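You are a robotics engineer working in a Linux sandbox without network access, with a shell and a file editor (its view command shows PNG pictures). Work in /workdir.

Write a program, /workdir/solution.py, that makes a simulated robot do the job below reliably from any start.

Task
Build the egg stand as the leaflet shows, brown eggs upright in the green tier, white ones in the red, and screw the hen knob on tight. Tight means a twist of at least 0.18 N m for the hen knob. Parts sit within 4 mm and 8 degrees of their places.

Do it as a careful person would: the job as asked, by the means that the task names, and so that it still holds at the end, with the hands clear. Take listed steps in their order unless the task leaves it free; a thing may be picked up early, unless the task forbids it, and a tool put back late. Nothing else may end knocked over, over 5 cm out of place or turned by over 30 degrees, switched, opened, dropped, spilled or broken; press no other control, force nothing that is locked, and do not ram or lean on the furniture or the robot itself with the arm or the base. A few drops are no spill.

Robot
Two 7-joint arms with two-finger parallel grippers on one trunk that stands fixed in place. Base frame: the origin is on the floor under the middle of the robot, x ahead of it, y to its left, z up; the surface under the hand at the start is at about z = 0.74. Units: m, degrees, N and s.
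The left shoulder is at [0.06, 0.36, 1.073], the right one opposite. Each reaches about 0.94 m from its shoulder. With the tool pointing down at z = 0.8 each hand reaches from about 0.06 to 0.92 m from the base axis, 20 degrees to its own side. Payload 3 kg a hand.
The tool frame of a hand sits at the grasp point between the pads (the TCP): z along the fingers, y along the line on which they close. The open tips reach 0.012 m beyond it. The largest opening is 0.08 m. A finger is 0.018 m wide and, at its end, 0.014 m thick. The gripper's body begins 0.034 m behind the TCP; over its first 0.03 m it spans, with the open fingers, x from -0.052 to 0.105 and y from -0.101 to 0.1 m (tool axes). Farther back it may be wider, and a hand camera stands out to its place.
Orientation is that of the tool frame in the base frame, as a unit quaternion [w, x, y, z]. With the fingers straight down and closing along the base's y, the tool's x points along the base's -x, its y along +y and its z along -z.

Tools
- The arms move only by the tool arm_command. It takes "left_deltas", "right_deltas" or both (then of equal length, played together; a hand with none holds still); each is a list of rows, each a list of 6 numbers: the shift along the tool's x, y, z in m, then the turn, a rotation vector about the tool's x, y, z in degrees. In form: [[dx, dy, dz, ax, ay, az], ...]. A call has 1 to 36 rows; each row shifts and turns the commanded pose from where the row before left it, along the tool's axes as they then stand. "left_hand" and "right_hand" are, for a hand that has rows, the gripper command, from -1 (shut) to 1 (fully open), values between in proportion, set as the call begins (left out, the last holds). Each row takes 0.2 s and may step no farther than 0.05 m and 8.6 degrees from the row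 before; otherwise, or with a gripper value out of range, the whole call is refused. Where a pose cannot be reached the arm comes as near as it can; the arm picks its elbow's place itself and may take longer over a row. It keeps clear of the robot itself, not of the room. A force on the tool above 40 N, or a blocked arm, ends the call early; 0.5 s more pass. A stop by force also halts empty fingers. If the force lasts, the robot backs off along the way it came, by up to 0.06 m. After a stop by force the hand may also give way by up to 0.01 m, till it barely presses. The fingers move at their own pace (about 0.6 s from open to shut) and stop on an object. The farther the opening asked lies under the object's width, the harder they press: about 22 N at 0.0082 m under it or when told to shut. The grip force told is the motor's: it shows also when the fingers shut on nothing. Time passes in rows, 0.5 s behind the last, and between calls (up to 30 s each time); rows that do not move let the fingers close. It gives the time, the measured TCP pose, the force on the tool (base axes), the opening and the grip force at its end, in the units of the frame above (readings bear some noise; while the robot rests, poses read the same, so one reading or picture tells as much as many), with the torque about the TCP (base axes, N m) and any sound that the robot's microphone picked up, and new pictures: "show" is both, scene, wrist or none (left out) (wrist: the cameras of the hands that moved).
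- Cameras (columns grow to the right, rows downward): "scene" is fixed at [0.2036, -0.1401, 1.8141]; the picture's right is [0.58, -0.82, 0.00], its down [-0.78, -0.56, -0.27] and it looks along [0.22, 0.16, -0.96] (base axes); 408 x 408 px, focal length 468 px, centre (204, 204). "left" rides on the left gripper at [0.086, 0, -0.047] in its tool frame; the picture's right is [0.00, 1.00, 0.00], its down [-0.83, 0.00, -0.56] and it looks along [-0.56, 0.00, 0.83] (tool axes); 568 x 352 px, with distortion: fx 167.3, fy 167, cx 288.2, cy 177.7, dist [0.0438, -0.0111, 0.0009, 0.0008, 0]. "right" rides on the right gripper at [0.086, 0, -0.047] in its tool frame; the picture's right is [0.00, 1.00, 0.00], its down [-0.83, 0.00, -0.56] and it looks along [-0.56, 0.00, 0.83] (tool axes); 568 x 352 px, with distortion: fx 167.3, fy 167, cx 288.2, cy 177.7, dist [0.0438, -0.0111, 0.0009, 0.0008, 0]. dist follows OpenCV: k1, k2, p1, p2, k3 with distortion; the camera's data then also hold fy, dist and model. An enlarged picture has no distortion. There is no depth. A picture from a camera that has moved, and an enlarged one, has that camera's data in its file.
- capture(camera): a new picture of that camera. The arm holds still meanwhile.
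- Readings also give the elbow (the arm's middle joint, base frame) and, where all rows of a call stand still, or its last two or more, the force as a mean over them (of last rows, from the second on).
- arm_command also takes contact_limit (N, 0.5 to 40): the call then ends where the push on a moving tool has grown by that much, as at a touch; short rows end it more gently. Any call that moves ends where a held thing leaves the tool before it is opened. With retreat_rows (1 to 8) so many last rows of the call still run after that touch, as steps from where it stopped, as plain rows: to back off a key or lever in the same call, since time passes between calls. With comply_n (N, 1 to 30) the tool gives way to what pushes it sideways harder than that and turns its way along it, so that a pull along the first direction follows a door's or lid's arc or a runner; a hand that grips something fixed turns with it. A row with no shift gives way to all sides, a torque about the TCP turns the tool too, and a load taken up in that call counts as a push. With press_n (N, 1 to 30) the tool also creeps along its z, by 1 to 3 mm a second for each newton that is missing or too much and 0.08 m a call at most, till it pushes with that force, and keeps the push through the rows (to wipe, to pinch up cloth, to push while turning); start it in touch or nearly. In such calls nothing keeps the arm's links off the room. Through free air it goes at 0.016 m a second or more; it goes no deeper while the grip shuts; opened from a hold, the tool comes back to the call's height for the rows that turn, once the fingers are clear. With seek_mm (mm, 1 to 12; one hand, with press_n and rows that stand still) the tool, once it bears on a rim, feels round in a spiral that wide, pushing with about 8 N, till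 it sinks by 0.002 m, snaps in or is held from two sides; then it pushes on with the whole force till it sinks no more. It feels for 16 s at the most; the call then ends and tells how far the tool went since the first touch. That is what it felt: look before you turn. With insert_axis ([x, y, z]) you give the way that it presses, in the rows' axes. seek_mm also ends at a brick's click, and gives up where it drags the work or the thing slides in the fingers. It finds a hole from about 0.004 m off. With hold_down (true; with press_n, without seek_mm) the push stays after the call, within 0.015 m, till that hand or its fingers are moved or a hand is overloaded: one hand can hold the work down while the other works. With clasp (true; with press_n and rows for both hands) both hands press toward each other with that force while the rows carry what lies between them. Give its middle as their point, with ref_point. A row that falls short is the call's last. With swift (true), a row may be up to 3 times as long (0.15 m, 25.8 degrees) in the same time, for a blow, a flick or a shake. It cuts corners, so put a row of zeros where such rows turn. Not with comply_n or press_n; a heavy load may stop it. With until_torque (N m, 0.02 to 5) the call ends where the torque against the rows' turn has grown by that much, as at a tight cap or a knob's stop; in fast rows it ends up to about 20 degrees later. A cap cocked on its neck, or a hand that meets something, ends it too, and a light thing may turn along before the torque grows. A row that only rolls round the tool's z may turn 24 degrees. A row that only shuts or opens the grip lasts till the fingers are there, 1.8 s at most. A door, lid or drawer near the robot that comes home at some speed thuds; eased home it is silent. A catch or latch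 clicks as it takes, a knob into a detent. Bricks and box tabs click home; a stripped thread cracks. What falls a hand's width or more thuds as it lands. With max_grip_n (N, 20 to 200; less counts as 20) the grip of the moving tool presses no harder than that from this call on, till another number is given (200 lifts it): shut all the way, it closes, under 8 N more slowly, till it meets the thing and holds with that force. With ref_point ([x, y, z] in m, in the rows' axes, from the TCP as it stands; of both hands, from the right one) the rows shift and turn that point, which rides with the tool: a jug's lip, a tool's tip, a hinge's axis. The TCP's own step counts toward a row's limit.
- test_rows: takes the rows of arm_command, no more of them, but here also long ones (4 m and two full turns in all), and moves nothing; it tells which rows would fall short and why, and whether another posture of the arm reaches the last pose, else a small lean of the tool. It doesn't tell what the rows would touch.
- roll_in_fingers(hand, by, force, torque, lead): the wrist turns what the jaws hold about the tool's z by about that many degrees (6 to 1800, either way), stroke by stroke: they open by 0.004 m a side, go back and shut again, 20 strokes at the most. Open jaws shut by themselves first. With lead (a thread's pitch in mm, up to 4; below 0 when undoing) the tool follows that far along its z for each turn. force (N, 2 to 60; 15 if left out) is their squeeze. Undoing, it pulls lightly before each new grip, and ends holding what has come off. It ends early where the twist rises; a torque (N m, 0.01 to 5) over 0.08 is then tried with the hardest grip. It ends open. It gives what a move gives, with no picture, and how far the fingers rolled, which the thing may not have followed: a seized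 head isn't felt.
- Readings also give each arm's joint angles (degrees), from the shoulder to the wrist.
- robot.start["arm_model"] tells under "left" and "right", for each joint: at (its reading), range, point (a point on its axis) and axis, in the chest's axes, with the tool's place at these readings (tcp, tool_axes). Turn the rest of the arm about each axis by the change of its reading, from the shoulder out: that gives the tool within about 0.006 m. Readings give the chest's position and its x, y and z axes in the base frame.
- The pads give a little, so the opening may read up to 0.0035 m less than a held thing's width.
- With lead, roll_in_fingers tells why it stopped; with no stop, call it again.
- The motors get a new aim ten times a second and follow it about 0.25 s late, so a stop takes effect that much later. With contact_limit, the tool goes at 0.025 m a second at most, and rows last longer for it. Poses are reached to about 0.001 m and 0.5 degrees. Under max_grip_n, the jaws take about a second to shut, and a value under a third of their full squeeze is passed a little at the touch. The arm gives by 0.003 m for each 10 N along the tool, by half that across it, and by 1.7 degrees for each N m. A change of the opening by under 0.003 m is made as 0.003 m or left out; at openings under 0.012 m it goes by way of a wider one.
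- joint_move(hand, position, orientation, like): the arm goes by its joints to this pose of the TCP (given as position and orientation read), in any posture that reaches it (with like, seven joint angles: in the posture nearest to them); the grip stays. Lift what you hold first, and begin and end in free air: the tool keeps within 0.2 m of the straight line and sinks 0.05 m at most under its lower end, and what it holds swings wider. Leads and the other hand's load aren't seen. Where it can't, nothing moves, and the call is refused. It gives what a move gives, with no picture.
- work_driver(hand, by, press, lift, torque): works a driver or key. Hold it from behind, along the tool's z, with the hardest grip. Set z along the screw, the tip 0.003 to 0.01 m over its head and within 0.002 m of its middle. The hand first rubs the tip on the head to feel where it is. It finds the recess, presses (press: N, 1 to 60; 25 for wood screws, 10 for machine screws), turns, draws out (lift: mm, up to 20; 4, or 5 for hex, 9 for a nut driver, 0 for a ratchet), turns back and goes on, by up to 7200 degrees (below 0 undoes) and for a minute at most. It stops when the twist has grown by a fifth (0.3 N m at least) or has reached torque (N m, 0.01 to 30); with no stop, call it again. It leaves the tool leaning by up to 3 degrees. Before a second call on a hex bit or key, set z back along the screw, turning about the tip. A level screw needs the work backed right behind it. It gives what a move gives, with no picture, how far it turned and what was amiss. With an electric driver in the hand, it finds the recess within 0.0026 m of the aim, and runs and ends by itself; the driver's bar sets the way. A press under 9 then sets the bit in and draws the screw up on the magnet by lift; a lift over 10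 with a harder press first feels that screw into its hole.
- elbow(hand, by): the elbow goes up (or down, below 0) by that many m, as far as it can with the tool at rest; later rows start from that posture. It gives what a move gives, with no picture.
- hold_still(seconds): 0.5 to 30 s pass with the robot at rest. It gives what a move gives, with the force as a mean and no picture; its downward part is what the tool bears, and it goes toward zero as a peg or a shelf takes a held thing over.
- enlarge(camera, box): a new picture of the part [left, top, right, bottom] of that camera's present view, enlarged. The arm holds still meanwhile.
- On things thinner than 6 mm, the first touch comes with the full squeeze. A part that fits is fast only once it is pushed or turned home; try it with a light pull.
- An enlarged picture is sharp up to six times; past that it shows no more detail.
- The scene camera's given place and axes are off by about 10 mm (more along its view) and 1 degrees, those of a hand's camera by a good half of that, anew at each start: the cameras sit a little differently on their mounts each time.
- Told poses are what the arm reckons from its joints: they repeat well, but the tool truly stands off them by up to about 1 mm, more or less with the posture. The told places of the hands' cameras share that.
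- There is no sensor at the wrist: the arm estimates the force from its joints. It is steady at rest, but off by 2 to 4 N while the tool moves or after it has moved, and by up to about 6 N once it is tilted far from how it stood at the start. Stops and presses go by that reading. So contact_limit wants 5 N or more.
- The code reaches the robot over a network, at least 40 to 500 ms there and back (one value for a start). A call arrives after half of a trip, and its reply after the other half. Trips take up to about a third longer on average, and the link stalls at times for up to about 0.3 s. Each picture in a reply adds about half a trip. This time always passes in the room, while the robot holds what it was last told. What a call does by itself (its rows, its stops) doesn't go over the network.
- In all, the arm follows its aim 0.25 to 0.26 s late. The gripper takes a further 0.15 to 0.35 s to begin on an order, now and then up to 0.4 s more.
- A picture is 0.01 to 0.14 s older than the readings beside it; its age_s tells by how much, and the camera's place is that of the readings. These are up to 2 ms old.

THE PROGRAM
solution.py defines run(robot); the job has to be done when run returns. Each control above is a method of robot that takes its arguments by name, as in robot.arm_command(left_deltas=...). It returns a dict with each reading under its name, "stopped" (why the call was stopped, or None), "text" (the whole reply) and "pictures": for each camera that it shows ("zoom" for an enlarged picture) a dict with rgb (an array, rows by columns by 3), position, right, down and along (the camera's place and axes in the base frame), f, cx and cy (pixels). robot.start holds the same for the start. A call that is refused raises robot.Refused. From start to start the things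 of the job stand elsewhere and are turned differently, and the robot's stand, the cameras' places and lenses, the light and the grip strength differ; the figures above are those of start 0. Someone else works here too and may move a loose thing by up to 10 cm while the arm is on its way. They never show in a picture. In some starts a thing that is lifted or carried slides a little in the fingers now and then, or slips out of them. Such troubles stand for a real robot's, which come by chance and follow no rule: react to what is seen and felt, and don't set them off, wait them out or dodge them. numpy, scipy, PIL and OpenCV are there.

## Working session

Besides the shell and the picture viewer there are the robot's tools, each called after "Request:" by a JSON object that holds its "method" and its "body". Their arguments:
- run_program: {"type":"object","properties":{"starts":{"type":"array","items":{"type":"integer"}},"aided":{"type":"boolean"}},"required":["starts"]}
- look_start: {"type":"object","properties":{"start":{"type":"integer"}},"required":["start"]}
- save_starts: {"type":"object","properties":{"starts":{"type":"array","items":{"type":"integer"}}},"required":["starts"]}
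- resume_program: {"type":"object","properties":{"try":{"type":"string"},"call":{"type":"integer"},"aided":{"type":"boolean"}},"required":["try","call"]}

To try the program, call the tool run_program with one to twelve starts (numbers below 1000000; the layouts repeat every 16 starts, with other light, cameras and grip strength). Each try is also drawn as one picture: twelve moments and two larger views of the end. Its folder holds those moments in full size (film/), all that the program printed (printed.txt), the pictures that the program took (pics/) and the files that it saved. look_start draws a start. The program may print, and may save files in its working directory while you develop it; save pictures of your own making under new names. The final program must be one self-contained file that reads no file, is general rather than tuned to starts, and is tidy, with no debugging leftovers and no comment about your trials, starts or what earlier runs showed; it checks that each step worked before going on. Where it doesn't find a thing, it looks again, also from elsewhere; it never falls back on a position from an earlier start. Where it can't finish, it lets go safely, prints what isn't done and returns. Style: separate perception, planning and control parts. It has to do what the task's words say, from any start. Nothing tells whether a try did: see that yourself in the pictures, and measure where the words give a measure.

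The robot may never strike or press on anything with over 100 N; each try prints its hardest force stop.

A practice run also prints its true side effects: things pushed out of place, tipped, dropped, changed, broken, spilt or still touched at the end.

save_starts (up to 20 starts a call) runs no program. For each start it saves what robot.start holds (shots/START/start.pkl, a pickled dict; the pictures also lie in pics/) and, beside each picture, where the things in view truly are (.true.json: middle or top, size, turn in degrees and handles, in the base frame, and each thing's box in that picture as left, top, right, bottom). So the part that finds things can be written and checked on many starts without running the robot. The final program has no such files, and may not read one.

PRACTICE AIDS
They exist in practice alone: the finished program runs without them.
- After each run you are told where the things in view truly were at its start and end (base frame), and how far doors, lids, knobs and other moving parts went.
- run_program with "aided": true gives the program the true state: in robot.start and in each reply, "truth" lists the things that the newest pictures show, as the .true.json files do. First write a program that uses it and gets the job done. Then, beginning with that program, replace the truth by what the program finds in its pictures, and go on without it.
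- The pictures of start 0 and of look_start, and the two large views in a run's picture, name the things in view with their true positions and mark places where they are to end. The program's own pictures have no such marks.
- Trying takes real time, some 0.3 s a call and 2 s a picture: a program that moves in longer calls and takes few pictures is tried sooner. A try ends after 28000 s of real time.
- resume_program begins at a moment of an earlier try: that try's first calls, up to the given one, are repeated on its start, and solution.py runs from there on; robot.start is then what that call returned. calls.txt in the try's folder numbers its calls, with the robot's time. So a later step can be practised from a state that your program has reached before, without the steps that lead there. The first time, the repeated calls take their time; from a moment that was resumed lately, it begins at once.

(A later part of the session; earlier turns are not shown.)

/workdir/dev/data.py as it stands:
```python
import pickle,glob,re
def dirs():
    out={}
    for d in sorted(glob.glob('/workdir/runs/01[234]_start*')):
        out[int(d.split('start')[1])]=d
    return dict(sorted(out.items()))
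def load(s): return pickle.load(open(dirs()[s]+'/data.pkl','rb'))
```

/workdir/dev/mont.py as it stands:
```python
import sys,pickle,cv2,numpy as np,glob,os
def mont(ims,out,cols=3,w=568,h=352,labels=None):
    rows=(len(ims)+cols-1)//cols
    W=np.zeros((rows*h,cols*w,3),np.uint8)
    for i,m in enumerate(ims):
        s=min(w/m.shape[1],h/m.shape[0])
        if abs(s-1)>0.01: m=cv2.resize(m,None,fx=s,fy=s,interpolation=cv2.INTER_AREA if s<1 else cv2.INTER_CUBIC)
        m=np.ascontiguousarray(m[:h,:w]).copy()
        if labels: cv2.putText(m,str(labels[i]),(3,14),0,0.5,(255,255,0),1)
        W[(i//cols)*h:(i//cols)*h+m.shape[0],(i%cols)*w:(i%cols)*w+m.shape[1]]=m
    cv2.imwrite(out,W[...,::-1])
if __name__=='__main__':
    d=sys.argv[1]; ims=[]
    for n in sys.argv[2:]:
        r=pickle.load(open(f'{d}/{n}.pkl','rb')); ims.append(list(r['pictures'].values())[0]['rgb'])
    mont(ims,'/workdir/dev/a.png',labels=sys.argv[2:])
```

Request:
{"method": "run_program", "body": {"starts": [112,113,114,115,116,117,118,119,120,121,122,123]}}

```text
start 112: the program ran to its end; ended at 1330 s after 563 calls; force stops 0; side effects: none; picture: runs/026_start112/film.png
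truly, at the start (base frame, m): egg stand foot middle [0.561, 0.136, 0.827], turned -111.0 degrees; short collar middle [0.35, 0.291, 0.758], turned 30.0 degrees; large egg tier middle [0.54, 0.4, 0.761], turned -45.0 degrees; breakfast egg middle [0.432, 0.13, 0.777], turned -3.0 degrees; breakfast egg middle [0.344, -0.182, 0.777], turned 35.0 degrees; breakfast egg middle [0.505, -0.115, 0.781], turned -90.0 degrees; breakfast egg middle [0.674, -0.102, 0.768], turned 100.0 degrees; long collar middle [0.53, 0.26, 0.769], turned -90.0 degrees; small egg tier middle [0.385, 0.4, 0.761], turned -90.0 degrees; breakfast egg middle [0.365, -0.115, 0.781], turned -90.0 degrees; breakfast egg middle [0.435, -0.078, 0.781], turned -90.0 degrees; breakfast egg middle [0.622, 0.0, 0.777], turned 116.0 degrees; breakfast egg middle [0.575, -0.153, 0.781], turned -90.0 degrees; short collar middle [0.311, 0.02, 0.758], turned 175.0 degrees; hen knob middle [0.393, 0.022, 0.762], turned 180.0 degrees; teal t-shirt middle [0.659, -0.389, 0.775], its own corners (two of the hem, then the upper outer ends) [[0.683, -0.449, 0.741], [0.636, -0.399, 0.741], [0.669, -0.283, 0.741], [0.698, -0.365, 0.741]], the middle of its top edge [0.68, -0.373, 0.817], 17% lying open
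truly, at the end (base frame, m): egg stand foot middle [0.561, 0.136, 0.827], turned -111.0 degrees; short collar middle [0.562, 0.136, 0.776], turned 9.0 degrees; large egg tier middle [0.562, 0.136, 0.797], turned -112.0 degrees; breakfast egg middle [0.621, 0.113, 0.808], turned -52.0 degrees; breakfast egg middle [0.538, 0.077, 0.809], turned 61.0 degrees; breakfast egg middle [0.502, 0.16, 0.809], turned -59.0 degrees; breakfast egg middle [0.585, 0.196, 0.808], turned 127.0 degrees; long collar middle [0.561, 0.137, 0.829], turned -96.0 degrees; small egg tier middle [0.562, 0.136, 0.861], turned 158.0 degrees; breakfast egg middle [0.583, 0.086, 0.873], turned -52.0 degrees; breakfast egg middle [0.512, 0.115, 0.872], turned -97.0 degrees; breakfast egg middle [0.612, 0.157, 0.872], turned 53.0 degrees; breakfast egg middle [0.541, 0.186, 0.872], turned -68.0 degrees; short collar middle [0.562, 0.136, 0.882], turned 123.0 degrees; hen knob middle [0.562, 0.135, 0.92], turned 130.0 degrees
The egg stand is built and the hen knob is tight.

start 113: the program ran to its end; ended at 1099 s after 552 calls; force stops 0; side effects: none; picture: runs/026_start113/film.png
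truly, at the start (base frame, m): egg stand foot middle [0.668, 0.115, 0.827], turned -43.0 degrees; short collar middle [0.43, 0.204, 0.758], turned -30.0 degrees; large egg tier middle [0.669, 0.444, 0.761], turned 87.0 degrees; breakfast egg middle [0.526, -0.012, 0.777], turned -128.0 degrees; breakfast egg middle [0.443, 0.13, 0.777], turned -53.0 degrees; breakfast egg middle [0.605, -0.115, 0.781], turned -90.0 degrees; breakfast egg middle [0.675, -0.078, 0.781], turned -90.0 degrees; long collar middle [0.651, 0.24, 0.769], turned -68.0 degrees; small egg tier middle [0.485, 0.4, 0.761], turned -90.0 degrees; breakfast egg middle [0.425, 0.034, 0.777], turned 159.0 degrees; breakfast egg middle [0.458, -0.214, 0.777], turned -47.0 degrees; breakfast egg middle [0.605, -0.04, 0.781], turned -90.0 degrees; breakfast egg middle [0.771, -0.099, 0.768], turned 40.0 degrees; short collar middle [0.417, 0.298, 0.758], turned 117.0 degrees; hen knob middle [0.497, 0.065, 0.762], turned 87.0 degrees; egg stand parts board middle [0.57, 0.16, 0.751], turned -90.0 degrees
truly, at the end (base frame, m): egg stand foot middle [0.669, 0.115, 0.827], turned -43.0 degrees; short collar middle [0.669, 0.115, 0.776], turned -118.0 degrees; large egg tier middle [0.669, 0.115, 0.797], turned 48.0 degrees; breakfast egg middle [0.626, 0.067, 0.809], turned -157.0 degrees; breakfast egg middle [0.621, 0.158, 0.808], turned -42.0 degrees; breakfast egg middle [0.716, 0.072, 0.808], turned -72.0 degrees; breakfast egg middle [0.711, 0.162, 0.808], turned -43.0 degrees; long collar middle [0.669, 0.115, 0.829], turned -36.0 degrees; small egg tier middle [0.669, 0.115, 0.861], turned -133.0 degrees; breakfast egg middle [0.615, 0.113, 0.873], turned 129.0 degrees; breakfast egg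 middle [0.723, 0.117, 0.873], turned 15.0 degrees; breakfast egg middle [0.667, 0.169, 0.873], turned 9.0 degrees; breakfast egg middle [0.671, 0.061, 0.873], turned 59.0 degrees; short collar middle [0.669, 0.115, 0.882], turned 59.0 degrees; hen knob middle [0.669, 0.115, 0.92], turned 128.0 degrees
The egg stand is built and the hen knob is tight.

start 114: the program ran to its end; ended at 1185 s after 572 calls; force stops 0; side effects: none; picture: runs/026_start114/film.png
truly, at the start (base frame, m): egg stand foot middle [0.56, 0.19, 0.827], turned -90.0 degrees; short collar middle [0.352, 0.181, 0.755], turned 12.0 degrees; large egg tier middle [0.59, 0.45, 0.761], turned -45.0 degrees; breakfast egg middle [0.461, 0.082, 0.777], turned 12.0 degrees; breakfast egg middle [0.485, -0.103, 0.781], turned -90.0 degrees; breakfast egg middle [0.37, 0.104, 0.777], turned 66.0 degrees; breakfast egg middle [0.718, -0.076, 0.768], turned -19.0 degrees; long collar middle [0.649, 0.285, 0.769], turned 78.0 degrees; small egg tier middle [0.435, 0.45, 0.761], turned -90.0 degrees; breakfast egg middle [0.393, -0.154, 0.777], turned 47.0 degrees; breakfast egg middle [0.485, -0.028, 0.781], turned -90.0 degrees; breakfast egg middle [0.644, 0.085, 0.777], turned -38.0 degrees; breakfast egg middle [0.625, -0.103, 0.781], turned -90.0 degrees; short collar middle [0.433, 0.322, 0.758], turned -5.0 degrees; hen knob middle [0.558, 0.01, 0.778], turned -124.0 degrees; egg stand parts board middle [0.52, 0.21, 0.751], turned -90.0 degrees
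truly, at the end (base frame, m): egg stand foot middle [0.56, 0.189, 0.827], turned -90.0 degrees; short collar middle [0.561, 0.189, 0.776], turned -64.0 degrees; large egg tier middle [0.56, 0.189, 0.797], turned -89.0 degrees; breakfast egg middle [0.624, 0.19, 0.808], turned 60.0 degrees; breakfast egg middle [0.559, 0.253, 0.809], turned 59.0 degrees; breakfast egg middle [0.496, 0.189, 0.808], turned 1.0 degrees; breakfast egg middle [0.56, 0.125, 0.808], turned 61.0 degrees; long collar middle [0.561, 0.189, 0.829], turned 134.0 degrees; small egg tier middle [0.56, 0.189, 0.861], turned 179.0 degrees; breakfast egg middle [0.597, 0.15, 0.873], turned 91.0 degrees; breakfast egg middle [0.521, 0.152, 0.873], turned -72.0 degrees; breakfast egg middle [0.599, 0.227, 0.873], turned -80.0 degrees; breakfast egg middle [0.523, 0.228, 0.873], turned -72.0 degrees; short collar middle [0.56, 0.189, 0.882], turned -17.0 degrees; hen knob middle [0.56, 0.19, 0.92], turned -59.0 degrees
Trying again: the right hand was stopped: stopped in row 4 (right hand): the held thing left the tool; the commanded pose is now the measured one.
The egg stand is built and the hen knob is tight.

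start 115: the program ran to its end; ended at 1662 s after 718 calls; force stops 0; side effects: none; picture: runs/026_start115/film.png
truly, at the start (base frame, m): egg stand foot middle [0.651, 0.182, 0.827], turned -5.0 degrees; short collar middle [0.448, 0.171, 0.755], turned 121.0 degrees; large egg tier middle [0.689, 0.505, 0.761], turned -45.0 degrees; breakfast egg middle [0.511, 0.066, 0.781], turned -90.0 degrees; breakfast egg middle [0.475, -0.093, 0.777], turned 164.0 degrees; breakfast egg middle [0.65, -0.01, 0.781], turned -90.0 degrees; breakfast egg middle [0.721, 0.027, 0.781], turned -90.0 degrees; long collar middle [0.803, 0.322, 0.754], turned 87.0 degrees; small egg tier middle [0.534, 0.506, 0.761], turned -90.0 degrees; breakfast egg middle [0.51, -0.009, 0.781], turned -90.0 degrees; breakfast egg middle [0.633, 0.312, 0.777], turned 19.0 degrees; breakfast egg middle [0.765, 0.172, 0.777], turned 99.0 degrees; breakfast egg middle [0.8, -0.043, 0.768], turned 176.0 degrees; short collar middle [0.559, 0.283, 0.758], turned -4.0 degrees; hen knob middle [0.522, 0.156, 0.762], turned -165.0 degrees; egg stand parts board middle [0.617, 0.265, 0.751], turned -90.0 degrees
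truly, at the end (base frame, m): egg stand foot middle [0.651, 0.182, 0.827], turned -5.0 degrees; short collar middle [0.65, 0.182, 0.776], turned 13.0 degrees; large egg tier middle [0.651, 0.182, 0.797], turned -94.0 degrees; breakfast egg middle [0.587, 0.186, 0.809], turned -29.0 degrees; breakfast egg middle [0.646, 0.118, 0.808], turned -96.0 degrees; breakfast egg middle [0.656, 0.245, 0.809], turned 40.0 degrees; breakfast egg middle [0.714, 0.176, 0.809], turned -21.0 degrees; long collar middle [0.65, 0.181, 0.829], turned -50.0 degrees; small egg tier middle [0.65, 0.181, 0.861], turned 176.0 degrees; breakfast egg middle [0.615, 0.222, 0.872], turned -77.0 degrees; breakfast egg middle [0.691, 0.217, 0.872], turned -19.0 degrees; breakfast egg middle [0.609, 0.146, 0.872], turned 71.0 degrees; breakfast egg middle [0.686, 0.14, 0.872], turned -139.0 degrees; short collar middle [0.65, 0.182, 0.882], turned -40.0 degrees; hen knob middle [0.651, 0.181, 0.92], turned 150.0 degrees
Trying again: the left hand was stopped: stopped in row 1 (left hand): the held thing left the tool; the commanded pose is now the measured one.
Trying again: the part is not where it was.
The egg stand is built and the hen knob is tight.

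start 116: the program ran to its end; ended at 1286 s after 682 calls; force stops 0; side effects: none; picture: runs/026_start116/film.png
truly, at the start (base frame, m): egg stand foot middle [0.482, 0.145, 0.827], turned 138.0 degrees; short collar middle [0.301, 0.298, 0.754], turned -74.0 degrees; large egg tier middle [0.54, 0.4, 0.761], turned -45.0 degrees; breakfast egg middle [0.365, -0.04, 0.781], turned -90.0 degrees; breakfast egg middle [0.435, -0.153, 0.781], turned -90.0 degrees; breakfast egg middle [0.343, 0.047, 0.777], turned 10.0 degrees; breakfast egg middle [0.692, -0.059, 0.76], turned -103.0 degrees; long collar middle [0.664, -0.004, 0.754], turned -84.0 degrees; small egg tier middle [0.385, 0.4, 0.761], turned -90.0 degrees; breakfast egg middle [0.365, -0.115, 0.781], turned -90.0 degrees; breakfast egg middle [0.435, -0.078, 0.781], turned -90.0 degrees; breakfast egg middle [0.616, 0.059, 0.777], turned 4.0 degrees; breakfast egg middle [0.65, -0.159, 0.768], turned 91.0 degrees; short collar middle [0.329, 0.22, 0.758], turned 85.0 degrees; hen knob middle [0.442, -0.023, 0.762], turned -110.0 degrees; teal t-shirt middle [0.659, -0.389, 0.775], its own corners (two of the hem, then the upper outer ends) [[0.683, -0.449, 0.741], [0.636, -0.399, 0.741], [0.669, -0.283, 0.741], [0.698, -0.365, 0.741]], the middle of its top edge [0.68, -0.373, 0.817], 17% lying open
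truly, at the end (base frame, m): egg stand foot middle [0.482, 0.145, 0.827], turned 138.0 degrees; short collar middle [0.482, 0.145, 0.776], turned 63.0 degrees; large egg tier middle [0.483, 0.145, 0.797], turned -42.0 degrees; breakfast egg middle [0.436, 0.188, 0.808], turned -72.0 degrees; breakfast egg middle [0.44, 0.098, 0.809], turned -28.0 degrees; breakfast egg middle [0.53, 0.102, 0.809], turned -104.0 degrees; breakfast egg middle [0.526, 0.192, 0.809], turned -123.0 degrees; long collar middle [0.482, 0.145, 0.829], turned -103.0 degrees; small egg tier middle [0.483, 0.145, 0.861], turned -130.0 degrees; breakfast egg middle [0.429, 0.14, 0.873], turned -35.0 degrees; breakfast egg middle [0.487, 0.091, 0.873], turned -90.0 degrees; breakfast egg middle [0.536, 0.15, 0.872], turned -84.0 degrees; breakfast egg middle [0.478, 0.199, 0.872], turned 155.0 degrees; short collar middle [0.482, 0.144, 0.882], turned -138.0 degrees; hen knob middle [0.482, 0.144, 0.928], turned 112.0 degrees
Trying again: no hand can turn the hen.
Trying again: no hand can turn the hen.
Trying again: no hand can turn the hen.
Trying again: no hand can turn the hen.
Trying again: no hand can turn the hen.
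Trying again: no hand can turn the hen.
Trying again: no hand can turn the hen.
Trying again: no hand can turn the hen.
Trying again: no hand can turn the hen.
Trying again: no hand can turn the hen.
Trying again: no hand can turn the hen.
Trying again: no hand can turn the hen.
Trying again: no hand can turn the hen.
Trying again: no hand can turn the hen.
Trying again: no hand can turn the hen.
Trying again: no hand can turn the hen.
Trying again: no hand can turn the hen.
Trying again: no hand can turn the hen.
Trying again: no hand can turn the hen.
Trying again: no hand can turn the hen.
Trying again: no hand can turn the hen.
Trying again: no hand can turn the hen.
Trying again: no hand can turn the hen.
Trying again: no hand can turn the hen.
Trying again: no hand can turn the hen.
Trying again: no hand can turn the hen.
Not done: tightening the hen knob

start 117: the program ran to its end; ended at 1312 s after 627 calls; force stops 0; side effects: none; picture: runs/026_start117/film.png
truly, at the start (base frame, m): egg stand foot middle [0.591, 0.032, 0.827], turned -30.0 degrees; short collar middle [0.449, 0.003, 0.758], turned -162.0 degrees; large egg tier middle [0.64, 0.35, 0.761], turned -45.0 degrees; breakfast egg middle [0.465, -0.09, 0.781], turned -90.0 degrees; breakfast egg middle [0.535, -0.203, 0.781], turned -90.0 degrees; breakfast egg middle [0.431, -0.254, 0.777], turned -8.0 degrees; breakfast egg middle [0.809, -0.199, 0.759], turned 90.0 degrees; long collar middle [0.697, 0.161, 0.769], turned -20.0 degrees; small egg tier middle [0.485, 0.35, 0.761], turned -90.0 degrees; breakfast egg middle [0.465, -0.165, 0.781], turned -90.0 degrees; breakfast egg middle [0.535, -0.128, 0.781], turned -90.0 degrees; breakfast egg middle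 [0.719, 0.055, 0.777], turned -31.0 degrees; breakfast egg middle [0.675, -0.203, 0.781], turned -90.0 degrees; short collar middle [0.421, 0.129, 0.758], turned 167.0 degrees; hen knob middle [0.469, 0.099, 0.762], turned 78.0 degrees; egg stand parts board middle [0.57, 0.11, 0.751], turned -90.0 degrees
truly, at the end (base frame, m): egg stand foot middle [0.592, 0.033, 0.827], turned -32.0 degrees; short collar middle [0.592, 0.033, 0.776], turned -150.0 degrees; large egg tier middle [0.593, 0.033, 0.797], turned -122.0 degrees; breakfast egg middle [0.647, -0.001, 0.809], turned -81.0 degrees; breakfast egg middle [0.539, 0.067, 0.809], turned 164.0 degrees; breakfast egg middle [0.627, 0.087, 0.809], turned 127.0 degrees; breakfast egg middle [0.559, -0.021, 0.809], turned -6.0 degrees; long collar middle [0.593, 0.032, 0.829], turned -1.0 degrees; small egg tier middle [0.592, 0.032, 0.861], turned 149.0 degrees; breakfast egg middle [0.579, 0.085, 0.872], turned -76.0 degrees; breakfast egg middle [0.54, 0.02, 0.872], turned -106.0 degrees; breakfast egg middle [0.645, 0.045, 0.873], turned 93.0 degrees; breakfast egg middle [0.605, -0.02, 0.872], turned -76.0 degrees; short collar middle [0.592, 0.032, 0.882], turned -107.0 degrees; hen knob middle [0.593, 0.033, 0.92], turned 123.0 degrees
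The egg stand is built and the hen knob is tight.

start 118: the program ran to its end; ended at 1334 s after 563 calls; force stops 0; side effects: none; picture: runs/026_start118/film.png
truly, at the start (base frame, m): egg stand foot middle [0.705, 0.191, 0.827], turned 155.0 degrees; short collar middle [0.468, 0.346, 0.758], turned 77.0 degrees; large egg tier middle [0.708, 0.451, 0.761], turned -97.0 degrees; breakfast egg middle [0.53, 0.136, 0.777], turned -179.0 degrees; breakfast egg middle [0.569, -0.058, 0.781], turned -92.0 degrees; breakfast egg middle [0.64, -0.022, 0.781], turned -92.0 degrees; breakfast egg middle [0.711, 0.013, 0.781], turned -92.0 degrees; long collar middle [0.799, 0.316, 0.754], turned 94.0 degrees; small egg tier middle [0.524, 0.586, 0.761], turned -72.0 degrees; breakfast egg middle [0.492, -0.085, 0.777], turned 31.0 degrees; breakfast egg middle [0.571, 0.017, 0.781], turned -92.0 degrees; breakfast egg middle [0.642, 0.053, 0.781], turned -92.0 degrees; breakfast egg middle [0.791, -0.029, 0.768], turned 30.0 degrees; short collar middle [0.56, 0.314, 0.758], turned -120.0 degrees; hen knob middle [0.52, 0.235, 0.762], turned 137.0 degrees; egg stand parts board middle [0.613, 0.254, 0.751], turned -92.0 degrees
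truly, at the end (base frame, m): egg stand foot middle [0.705, 0.191, 0.827], turned 155.0 degrees; short collar middle [0.705, 0.19, 0.882], turned 66.0 degrees; large egg tier middle [0.706, 0.191, 0.797], turned -116.0 degrees; breakfast egg middle [0.648, 0.219, 0.809], turned 81.0 degrees; breakfast egg middle [0.678, 0.133, 0.809], turned -67.0 degrees; breakfast egg middle [0.734, 0.248, 0.808], turned 34.0 degrees; breakfast egg middle [0.763, 0.163, 0.809], turned -123.0 degrees; long collar middle [0.705, 0.192, 0.829], turned -160.0 degrees; small egg tier middle [0.705, 0.191, 0.861], turned -115.0 degrees; breakfast egg middle [0.724, 0.14, 0.872], turned 50.0 degrees; breakfast egg middle [0.655, 0.173, 0.872], turned -40.0 degrees; breakfast egg middle [0.756, 0.21, 0.873], turned -151.0 degrees; breakfast egg middle [0.687, 0.242, 0.872], turned 20.0 degrees; short collar middle [0.706, 0.192, 0.776], turned -131.0 degrees; hen knob middle [0.706, 0.19, 0.92], turned 155.0 degrees
The egg stand is built and the hen knob is tight.

start 119: the program ran to its end; ended at 1280 s after 560 calls; force stops 0; side effects: none; picture: runs/026_start119/film.png
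truly, at the start (base frame, m): egg stand foot middle [0.631, 0.185, 0.827], turned -19.0 degrees; short collar middle [0.412, 0.239, 0.758], turned 89.0 degrees; large egg tier middle [0.64, 0.45, 0.761], turned -45.0 degrees; breakfast egg middle [0.509, 0.083, 0.777], turned 89.0 degrees; breakfast egg middle [0.535, -0.103, 0.781], turned -90.0 degrees; breakfast egg middle [0.605, -0.065, 0.781], turned -90.0 degrees; breakfast egg middle [0.675, -0.028, 0.781], turned -90.0 degrees; long collar middle [0.762, 0.113, 0.763], turned -89.0 degrees; small egg tier middle [0.485, 0.45, 0.761], turned -90.0 degrees; breakfast egg middle [0.424, -0.154, 0.777], turned -60.0 degrees; breakfast egg middle [0.535, -0.028, 0.781], turned -90.0 degrees; breakfast egg middle [0.675, 0.045, 0.777], turned 38.0 degrees; breakfast egg middle [0.773, -0.043, 0.768], turned -30.0 degrees; short collar middle [0.587, 0.296, 0.758], turned -92.0 degrees; hen knob middle [0.48, 0.15, 0.762], turned 26.0 degrees; egg stand parts board middle [0.57, 0.21, 0.751], turned -90.0 degrees
truly, at the end (base frame, m): egg stand foot middle [0.631, 0.184, 0.827], turned -19.0 degrees; short collar middle [0.632, 0.185, 0.882], turned 69.0 degrees; large egg tier middle [0.632, 0.185, 0.797], turned -19.0 degrees; breakfast egg middle [0.692, 0.164, 0.809], turned 114.0 degrees; breakfast egg middle [0.611, 0.124, 0.809], turned -83.0 degrees; breakfast egg middle [0.652, 0.245, 0.809], turned -36.0 degrees; breakfast egg middle [0.571, 0.205, 0.809], turned -28.0 degrees; long collar middle [0.632, 0.184, 0.829], turned 159.0 degrees; small egg tier middle [0.632, 0.185, 0.861], turned 161.0 degrees; breakfast egg middle [0.655, 0.136, 0.873], turned -19.0 degrees; breakfast egg middle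 [0.583, 0.161, 0.873], turned -97.0 degrees; breakfast egg middle [0.68, 0.208, 0.872], turned -64.0 degrees; breakfast egg middle [0.608, 0.233, 0.872], turned -94.0 degrees; short collar middle [0.632, 0.184, 0.776], turned -112.0 degrees; hen knob middle [0.632, 0.184, 0.92], turned 148.0 degrees
The egg stand is built and the hen knob is tight.

start 120: the program ran to its end; ended at 1189 s after 517 calls; force stops 0; side effects: none; picture: runs/026_start120/film.png
truly, at the start (base frame, m): egg stand foot middle [0.56, 0.29, 0.827], turned -90.0 degrees; short collar middle [0.354, 0.277, 0.756], turned 142.0 degrees; large egg tier middle [0.59, 0.55, 0.761], turned -45.0 degrees; breakfast egg middle [0.642, 0.151, 0.777], turned 138.0 degrees; breakfast egg middle [0.414, -0.039, 0.777], turned -5.0 degrees; breakfast egg middle [0.555, 0.035, 0.781], turned -90.0 degrees; breakfast egg middle [0.674, 0.35, 0.777], turned -173.0 degrees; long collar middle [0.58, 0.41, 0.769], turned -90.0 degrees; small egg tier middle [0.435, 0.55, 0.761], turned -90.0 degrees; breakfast egg middle [0.374, 0.204, 0.777], turned -86.0 degrees; breakfast egg middle [0.485, 0.073, 0.781], turned -90.0 degrees; breakfast egg middle [0.468, 0.182, 0.777], turned 99.0 degrees; breakfast egg middle [0.625, -0.002, 0.781], turned -90.0 degrees; short collar middle [0.419, 0.38, 0.758], turned -128.0 degrees; hen knob middle [0.456, 0.263, 0.762], turned -112.0 degrees; egg stand parts board middle [0.52, 0.31, 0.751], turned -90.0 degrees
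truly, at the end (base frame, m): egg stand foot middle [0.56, 0.29, 0.827], turned -90.0 degrees; short collar middle [0.56, 0.289, 0.776], turned 44.0 degrees; large egg tier middle [0.56, 0.29, 0.797], turned -89.0 degrees; breakfast egg middle [0.497, 0.289, 0.809], turned 51.0 degrees; breakfast egg middle [0.562, 0.226, 0.808], turned 31.0 degrees; breakfast egg middle [0.559, 0.354, 0.808], turned -59.0 degrees; breakfast egg middle [0.624, 0.292, 0.809], turned 153.0 degrees; long collar middle [0.561, 0.291, 0.829], turned 166.0 degrees; small egg tier middle [0.56, 0.29, 0.861], turned -179.0 degrees; breakfast egg middle [0.523, 0.251, 0.872], turned -104.0 degrees; breakfast egg middle [0.521, 0.328, 0.873], turned -51.0 degrees; breakfast egg middle [0.598, 0.329, 0.872], turned -43.0 degrees; breakfast egg middle [0.599, 0.253, 0.873], turned -70.0 degrees; short collar middle [0.56, 0.29, 0.882], turned 143.0 degrees; hen knob middle [0.561, 0.29, 0.92], turned 170.0 degrees
The egg stand is built and the hen knob is tight.

start 121: the program ran to its end; ended at 1071 s after 595 calls; force stops 0; side effects: none; picture: runs/026_start121/film.png
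truly, at the start (base frame, m): egg stand foot middle [0.464, 0.099, 0.827], turned 173.0 degrees; short collar middle [0.34, 0.168, 0.758], turned 176.0 degrees; large egg tier middle [0.54, 0.4, 0.761], turned -45.0 degrees; breakfast egg middle [0.365, -0.04, 0.781], turned -90.0 degrees; breakfast egg middle [0.35, -0.203, 0.777], turned 66.0 degrees; breakfast egg middle [0.505, -0.115, 0.781], turned -90.0 degrees; breakfast egg middle [0.66, -0.125, 0.768], turned 34.0 degrees; long collar middle [0.582, 0.159, 0.769], turned -119.0 degrees; small egg tier middle [0.385, 0.4, 0.761], turned -90.0 degrees; breakfast egg middle [0.34, 0.112, 0.777], turned -163.0 degrees; breakfast egg middle [0.435, -0.078, 0.781], turned -90.0 degrees; breakfast egg middle [0.586, 0.036, 0.777], turned 24.0 degrees; breakfast egg middle [0.575, -0.153, 0.781], turned -90.0 degrees; short collar middle [0.475, 0.233, 0.758], turned -8.0 degrees; hen knob middle [0.36, 0.038, 0.762], turned -23.0 degrees; egg stand leaflet middle [0.798, 0.171, 0.873], turned -92.0 degrees
truly, at the end (base frame, m): egg stand foot middle [0.464, 0.099, 0.827], turned 173.0 degrees; short collar middle [0.464, 0.098, 0.882], turned -101.0 degrees; large egg tier middle [0.464, 0.099, 0.797], turned -98.0 degrees; breakfast egg middle [0.528, 0.09, 0.809], turned -54.0 degrees; breakfast egg middle [0.455, 0.036, 0.809], turned 104.0 degrees; breakfast egg middle [0.401, 0.108, 0.809], turned -45.0 degrees; breakfast egg middle [0.473, 0.163, 0.808], turned 82.0 degrees; long collar middle [0.464, 0.099, 0.829], turned -66.0 degrees; small egg tier middle [0.464, 0.099, 0.861], turned 173.0 degrees; breakfast egg middle [0.431, 0.141, 0.873], turned -124.0 degrees; breakfast egg middle [0.422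, 0.065, 0.873], turned -119.0 degrees; breakfast egg middle [0.507, 0.132, 0.873], turned -73.0 degrees; breakfast egg middle [0.498, 0.056, 0.873], turned -71.0 degrees; short collar middle [0.464, 0.099, 0.776], turned -15.0 degrees; hen knob middle [0.464, 0.098, 0.928], turned 90.0 degrees
Trying again: no hand can turn the hen.
Trying again: no hand can turn the hen.
Trying again: no hand can turn the hen.
Trying again: no hand can turn the hen.
Trying again: no hand can turn the hen.
Trying again: no hand can turn the hen.
Trying again: no hand can turn the hen.
Trying again: no hand can turn the hen.
Trying again: no hand can turn the hen.
Trying again: no hand can turn the hen.
Trying again: no hand can turn the hen.
Trying again: no hand can turn the hen.
Trying again: no hand can turn the hen.
Trying again: no hand can turn the hen.
Trying again: no hand can turn the hen.
Trying again: no hand can turn the hen.
Trying again: no hand can turn the hen.
Trying again: no hand can turn the hen.
Trying again: no hand can turn the hen.
Trying again: no hand can turn the hen.
Trying again: no hand can turn the hen.
Trying again: no hand can turn the hen.
Trying again: no hand can turn the hen.
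Trying again: no hand can turn the hen.
Trying again: no hand can turn the hen.
Trying again: no hand can turn the hen.
Not done: tightening the hen knob

start 122: the program ran to its end; ended at 1211 s after 550 calls; force stops 0; side effects: none; picture: runs/026_start122/film.png
truly, at the start (base frame, m): egg stand foot middle [0.587, 0.137, 0.827], turned -108.0 degrees; short collar middle [0.418, 0.197, 0.758], turned -59.0 degrees; large egg tier middle [0.64, 0.45, 0.761], turned -45.0 degrees; breakfast egg middle [0.465, 0.01, 0.781], turned -90.0 degrees; breakfast egg middle [0.434, -0.147, 0.777], turned -80.0 degrees; breakfast egg middle [0.605, -0.065, 0.781], turned -90.0 degrees; breakfast egg middle [0.768, -0.085, 0.768], turned -9.0 degrees; long collar middle [0.721, 0.265, 0.769], turned 45.0 degrees; small egg tier middle [0.485, 0.45, 0.761], turned -90.0 degrees; breakfast egg middle [0.465, -0.065, 0.781], turned -90.0 degrees; breakfast egg middle [0.535, -0.028, 0.781], turned -90.0 degrees; breakfast egg middle [0.605, 0.01, 0.781], turned -90.0 degrees; breakfast egg middle [0.675, -0.103, 0.781], turned -90.0 degrees; short collar middle [0.419, 0.256, 0.758], turned -42.0 degrees; hen knob middle [0.452, 0.082, 0.762], turned -85.0 degrees; egg stand parts board middle [0.57, 0.21, 0.751], turned -90.0 degrees
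truly, at the end (base frame, m): egg stand foot middle [0.587, 0.137, 0.827], turned -108.0 degrees; short collar middle [0.587, 0.137, 0.776], turned -77.0 degrees; large egg tier middle [0.588, 0.137, 0.797], turned -109.0 degrees; breakfast egg middle [0.648, 0.116, 0.809], turned -61.0 degrees; breakfast egg middle [0.567, 0.077, 0.809], turned -52.0 degrees; breakfast egg middle [0.527, 0.158, 0.809], turned -53.0 degrees; breakfast egg middle [0.608, 0.198, 0.809], turned 34.0 degrees; long collar middle [0.588, 0.137, 0.829], turned 12.0 degrees; small egg tier middle [0.587, 0.137, 0.861], turned 161.0 degrees; breakfast egg middle [0.563, 0.186, 0.872], turned -63.0 degrees; breakfast egg middle [0.539, 0.113, 0.873], turned -96.0 degrees; breakfast egg middle [0.636, 0.161, 0.872], turned -94.0 degrees; breakfast egg middle [0.612, 0.089, 0.873], turned -68.0 degrees; short collar middle [0.587, 0.137, 0.882], turned -75.0 degrees; hen knob middle [0.588, 0.137, 0.92], turned 149.0 degrees
The egg stand is built and the hen knob is tight.

start 123: the program ran to its end; ended at 1383 s after 594 calls; force stops 0; side effects: none; picture: runs/026_start123/film.png
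truly, at the start (base frame, m): egg stand foot middle [0.732, 0.256, 0.827], turned -106.0 degrees; short collar middle [0.516, 0.45, 0.758], turned 94.0 degrees; large egg tier middle [0.69, 0.55, 0.761], turned -45.0 degrees; breakfast egg middle [0.515, 0.11, 0.781], turned -90.0 degrees; breakfast egg middle [0.585, -0.002, 0.781], turned -90.0 degrees; breakfast egg middle [0.517, -0.032, 0.777], turned 34.0 degrees; breakfast egg middle [0.811, 0.033, 0.768], turned -142.0 degrees; long collar middle [0.802, 0.383, 0.754], turned -82.0 degrees; small egg tier middle [0.535, 0.55, 0.761], turned -90.0 degrees; breakfast egg middle [0.515, 0.035, 0.781], turned -90.0 degrees; breakfast egg middle [0.585, 0.073, 0.781], turned -90.0 degrees; breakfast egg middle [0.655, 0.11, 0.781], turned -90.0 degrees; breakfast egg middle [0.725, -0.002, 0.781], turned -90.0 degrees; short collar middle [0.51, 0.386, 0.758], turned 177.0 degrees; hen knob middle [0.509, 0.224, 0.762], turned 56.0 degrees; egg stand parts board middle [0.62, 0.31, 0.751], turned -90.0 degrees
truly, at the end (base frame, m): egg stand foot middle [0.732, 0.256, 0.827], turned -106.0 degrees; short collar middle [0.733, 0.256, 0.882], turned 121.0 degrees; large egg tier middle [0.732, 0.256, 0.797], turned -16.0 degrees; breakfast egg middle [0.671, 0.275, 0.809], turned 172.0 degrees; breakfast egg middle [0.75, 0.318, 0.808], turned -16.0 degrees; breakfast egg middle [0.714, 0.195, 0.809], turned 45.0 degrees; breakfast egg middle [0.794, 0.238, 0.808], turned 74.0 degrees; long collar middle [0.732, 0.256, 0.829], turned 148.0 degrees; small egg tier middle [0.732, 0.256, 0.861], turned -106.0 degrees; breakfast egg middle [0.758, 0.209, 0.873], turned -76.0 degrees; breakfast egg middle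 [0.684, 0.23, 0.872], turned 29.0 degrees; breakfast egg middle [0.779, 0.282, 0.873], turned -130.0 degrees; breakfast egg middle [0.706, 0.304, 0.872], turned -62.0 degrees; short collar middle [0.731, 0.256, 0.776], turned 175.0 degrees; hen knob middle [0.733, 0.256, 0.92], turned 164.0 degrees
The egg stand is built and the hen knob is tight.
```

```bash
cd /workdir; grep -nE "debug|log\(|open\(|pickle" solution.py; ls runs/026_start121; for s in 116 121; do echo "== $s"; n=$(grep -n "press_n" runs/026_start$s/calls.txt | tail -1 | cut -d: -f1); sed -n "$((n-4)),$((n+14))p" runs/026_start$s/calls.txt | cut -c1-260; done; python - <<'E'
import pickle,glob
s=pickle.load(open(glob.glob('/workdir/shots/*/start.pkl')[0],'rb'))
print(s['arm_model']['left']['range'],s['arm_model']['right']['range'])
E
```

```text
410:        self.warmth = np.log((self.rgb[..., 0] + 4) / (self.rgb[..., 1] + 4))
calls.txt
film
film.png
pics
printed.txt
solution.py
== 116
== 121
[[-164.0, 164.0], [-99.0, 99.0], [-164.0, 164.0], [6.0, 174.0], [-164.0, 164.0], [-33.0, 179.0], [-209.0, 119.0]] [[-164.0, 164.0], [-99.0, 99.0], [-164.0, 164.0], [6.0, 174.0], [-164.0, 164.0], [-33.0, 179.0], [-209.0, 119.0]]sed: invalid option -- '4'
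Usage: sed [OPTION]... {script-only-if-no-other-script} [input-file]...

  -n, --quiet, --silent
                 suppress automatic printing of pattern space
      --debug
                 annotate program execution
  -e script, --expression=script
                 add the script to the commands to be executed
  -f script-file, --file=script-file
                 add the contents of script-file to the commands to be executed
  --follow-symlinks
                 follow symlinks when processing in place
  -i[SUFFIX], --in-place[=SUFFIX]
                 edit files in place (makes backup if SUFFIX supplied)
  -l N, --line-length=N
                 specify the desired line-wrap length for the 'l' command
  --posix
                 disable all GNU extensions.
  -E, -r, --regexp-extended
                 use extended regular expressions in the script
                 (for portability use POSIX -E).
  -s, --separate
                 consider files as separate rather than as a single,
                 continuous long stream.
      --sandbox
                 operate in sandbox mode (disable e/r/w commands).
  -u, --unbuffered
                 load minimal amounts of data from the input files and flush
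                 the output buffers more often
  -z, --null-data
                 separate lines by NUL characters
      --help     display this help and exit
      --version  output version information and exit

If no -e, --expression, -f, or --file option is given, then the first
non-option argument is taken as the sed script to interpret.  All
remaining arguments are names of input files; if no input files are
specified, then the standard input is read.

GNU sed home page: <https://www.gnu.org/software/sed/>.
General help using GNU software: <https://www.gnu.org/gethelp/>.
sed: invalid option -- '4'
Usage: sed [OPTION]... {script-only-if-no-other-script} [input-file]...

  -n, --quiet, --silent
                 suppress automatic printing of pattern space
      --debug
                 annotate program execution
  -e script, --expression=script
                 add the script to the commands to be executed
  -f script-file, --file=script-file
                 add the contents of script-file to the commands to be executed
  --follow-symlinks
                 follow symlinks when processing in place
  -i[SUFFIX], --in-place[=SUFFIX]
                 edit files in place (makes backup if SUFFIX supplied)
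  -l N, --line-length=N
                 specify the desired line-wrap length for the 'l' command
  --posix
                 disable all GNU extensions.
  -E, -r, --regexp-extended
                 use extended regular expressions in the script
                 (for portability use POSIX -E).
  -s, --separate
                 consider files as separate rather than as a single,
                 continuous long stream.
      --sandbox
                 operate in sandbox mode (disable e/r/w commands).
  -u, --unbuffered
                 load minimal amounts of data from the input files and flush
                 the output buffers more often
  -z, --null-data
                 separate lines by NUL characters
      --help     display this help and exit
      --version  output version information and exit

If no -e, --expression, -f, or --file option is given, then the first
non-option argument is taken as the sed script to interpret.  All
remaining arguments are names of input files; if no input files are
specified, then the standard input is read.

GNU sed home page: <https://www.gnu.org/software/sed/>.
General help using GNU software: <https://www.gnu.org/gethelp/>.
```

View /workdir/runs/026_start121/film.png

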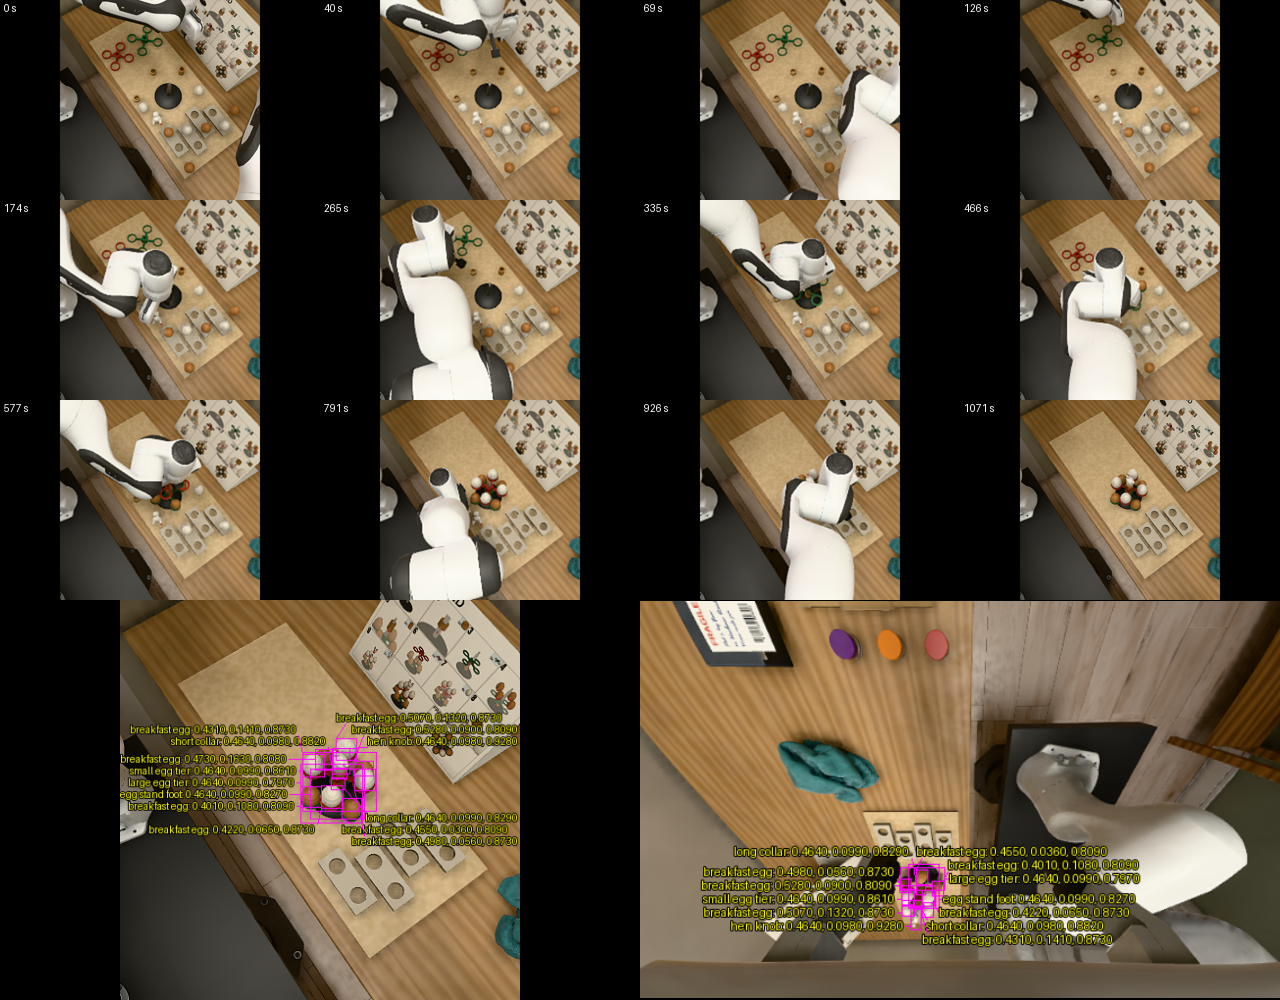

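```bash
cd /workdir && head -3 runs/026_start121/calls.txt; sed -n '470,490p' runs/026_start121/calls.txt | cut -c1-200; cat dev/simplan.py; cat dev/lib.py | head -70
```

```text
1 1.3 s arm_command
2 5.4 s joint_move
3 9.4 s joint_move
470 886.8 s arm_command
471 888.4 s arm_command
472 889.8 s arm_command
473 893.4 s arm_command
474 893.5 s enlarge
475 894.6 s arm_command
476 896.5 s arm_command
477 898.6 s arm_command
478 901.5 s arm_command
479 902.7 s arm_command
480 904.3 s arm_command
481 905.8 s arm_command
482 907.1 s joint_move
483 907.2 s enlarge
484 910.2 s joint_move
485 910.3 s enlarge
486 914.5 s joint_move
487 914.6 s enlarge
488 918.0 s joint_move
489 918.0 s enlarge
490 920.1 s joint_move
from lib import *
for s in map(int,sys.argv[1:]):
    S,ch=scene_of(s); P=Planner(S,ch); t0=time.time(); log=[]
    for t in S.loose: S.settle(t)
    def routes(p):
        a=p.thing.pose@p.grip; b=p.goal@p.grip
        r=P.way(p.hand,shifted(a,UP*0.03),shifted(b,UP*0.03),p.width,Thing(p.thing.shape,invert(p.grip)))
        return '' if r else ' NOROUTE'
    n=0
    for seat in S.seats:
        while not seat.thing and n<21:
            n+=1
            p=P.decide(seat)
            if not p: log.append('STUCK '+seat.name); S.loose.remove(P.allotment()[seat]); seat.thing=S.seated(seat); break
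            if P.viewpoints(p.thing.middle,p.hand)[0] is None: log.append('NOVIEW')
            S.loose.remove(p.thing); r=routes(p)
            if p.kind!='to_seat': log.append(f'[{S.seats.index(seat)}]{p.kind[:2]}:{p.seat.name[:7]} t{tilt(p.thing.pose):.0f}>{tilt(p.goal):.0f} '+desc(p)+r); S.loose.append(p.thing.moved(p.goal)); continue
            if p.cost>3.5 or r or lean_of(p.goal@p.grip)>17: log.append(seat.name[:7]+' '+desc(p)+r)
            seat.thing=S.seated(seat)
    print(s%16,'%.0fs'%(time.time()-t0),n,' | '.join(dict.fromkeys(log))[:420],flush=True)
import sys,time
sys.path.insert(0,'/workdir/dev')
import glob as _g
for _f in [x.split('/')[-1][:-3] for x in sorted(_g.glob('/workdir/src/[0-3]*.py'))]:
    exec(compile(open(f'/workdir/src/{_f}.py').read(),_f,'exec'))
from data import *
from mont import mont
np.set_printoptions(precision=2,suppress=True,linewidth=170)
NOMINAL=make_pose((0.0856,0,-0.0475),Rotation.from_matrix(np.array([[0,1,0],[-0.8270,0,-0.5622],[-0.5622,0,0.8270]]).T).as_matrix())
def told(p): return make_pose(p['position'],Rotation.from_matrix(np.array([p['right'],p['down'],p['along']]).T).as_matrix())
def views_of(D,mode='cam',mounts=None):
    cams={h:Camera(NOMINAL.copy() if mounts is None else mounts[h].copy()) for h in HANDS}
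    for c in cams.values(): c.doubt=8*MM if mounts is None else 1.5*MM
    out=[]
    for e in D['data']:
        if e['tag']=='scene': continue
        tool=told(e['pic'])@invert(NOMINAL) if mode=='cam' else e['tool']
        v=View(e['pic'],cams[e['hand']],tool,e['opening']); v.tag=e['tag']; v.hand=e['hand']; v.target=e.get('target'); out.append(v)
    return cams,out
SH={'egg stand foot':'FOOT','short collar':'SHORT_COLLAR','long collar':'LONG_COLLAR','large egg tier':'GREEN_TIER','small egg tier':'RED_TIER','breakfast egg':'EGG','hen knob':'HEN','egg stand parts board':'BOARD'}
def true_thing(t):
    sh=globals()[SH[t['name']]]; c=np.array(t['centre']); yaw=t['yaw']
    if sh is BOARD: return Thing(sh,make_pose((c[0],c[1],0.749),about('z',yaw+90)))
    if sh is RED_TIER: yaw+=0
    if sh is GREEN_TIER: yaw+=0
    R=about('z',yaw)
    return Thing(sh,make_pose(c-R@sh.middle,R))
def draw(v,things,others=(),creases=True,k=1,count=400,crop=None):
    im=cv2.resize(v.rgb,None,fx=k,fy=k,interpolation=cv2.INTER_CUBIC).clip(0,255).astype('u1')
    m=cv2.resize(v.clear,None,fx=k,fy=k,interpolation=cv2.INTER_NEAREST); im[m==0]=(im[m==0]*0.7+[0,0,70]).astype('u1')
    allp=[]
    for t in things:
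        p,_=v.outline(t,[o for o in (*things,*others) if o is not t],creases,count)
        px=(v.project(apply(t.pose,p))+0.5)*k-0.5; allp.append(px)
        for x,y in np.round(px).astype(int): cv2.rectangle(im,(x,y),(x,y),(0,255,255),-1)
    if crop is not None and len(allp[0]):
        lo=np.maximum(allp[0].min(0)-crop,0).astype(int); hi=(allp[0].max(0)+crop).astype(int); im=im[lo[1]:hi[1],lo[0]:hi[0]]
    return im
import pickle
def setup(s,mode='tool'):
    D=load(s); cal=pickle.load(open(f'/workdir/dev/cal_{mode}.pkl','rb'))[s]
    cams,V=views_of(D,mode,cal['mounts'])
    return D,cams,V,{n:Thing(globals()[SH[n]],p.copy()) for n,p in cal['poses'].items()}
def all_true(s,D,T):
    hens=pickle.load(open('/workdir/dev/hens.pkl','rb')); th=[]
    for t in D['truth']:
        if t['name'] in T: x=T[t['name']]
        elif t['name']=='hen knob': x=Thing(HEN,hens[s].copy())
        elif t['name'] in SH: x=true_thing(t)
        else: continue
        x.truth=t; th.append(x)
    return th

def nm(sh): return [k for k,v in globals().items() if v is sh and k.isupper()][0]
def compare(things,truth,quiet=False):
    TT=[t for t in truth if t['name'] in SH and 'board' not in t['name']]; used=set(); out=[]
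    for b in things:
        n=min(range(len(TT)),key=lambda i:np.linalg.norm(TT[i]['centre']-b.middle)); t=TT[n]; d=np.linalg.norm(t['centre']-b.middle)
        ok=d<0.012 and SH[t['name']]==nm(b.shape); tl=tilt(b.pose); tl=min(tl,180-tl) if 'collar' in t['name'] else tl
        if ok: used.add(n)
        if not ok: out.append(f"FALSE {nm(b.shape)} {b.colour} {b.score:.2f} {b.middle.round(2)} near {t['name']} {d*1000:.0f}")
        elif not quiet or d>0.003 or abs(tl-t['tilt'])>8: out.append(f"{nm(b.shape)}:{b.colour[:1]} {b.score:.2f} d{d*1000:.1f} t{tl:.0f}/{t['tilt']}")
    return out+[f"MISS {t['name']} {t['centre']} t{t['tilt']}" for i,t in enumerate(TT) if i not in used]
def scene_of(s):
    A={**pickle.load(open('/workdir/dev/scenesa.pkl','rb')),**pickle.load(open('/workdir/dev/scenesb.pkl','rb'))}[s]
    S=Scene.__new__(Scene); S.seats=leaflet_order(); S.board=Thing(BOARD,A['board']); S.foot=Thing(FOOT,A['foot']); S.leaflet=Thing(LEAFLET,A['leaflet']); S.clutter=A['clutter']
    S.cameras=[Camera(m,1.5*MM,b,t) for m,b,t in A['cams']]; S.loose=[Thing(globals()[n],p,c,1) for n,p,c in A['loose']]
    st=pickle.load(open('/workdir/shots/1/start.pkl','rb'))
    chest=make_pose(st["chest position"], np.array(st["chest axes"]).T)
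    return S,{h:Chain(st['arm_model'][h],chest) for h in HANDS}
```

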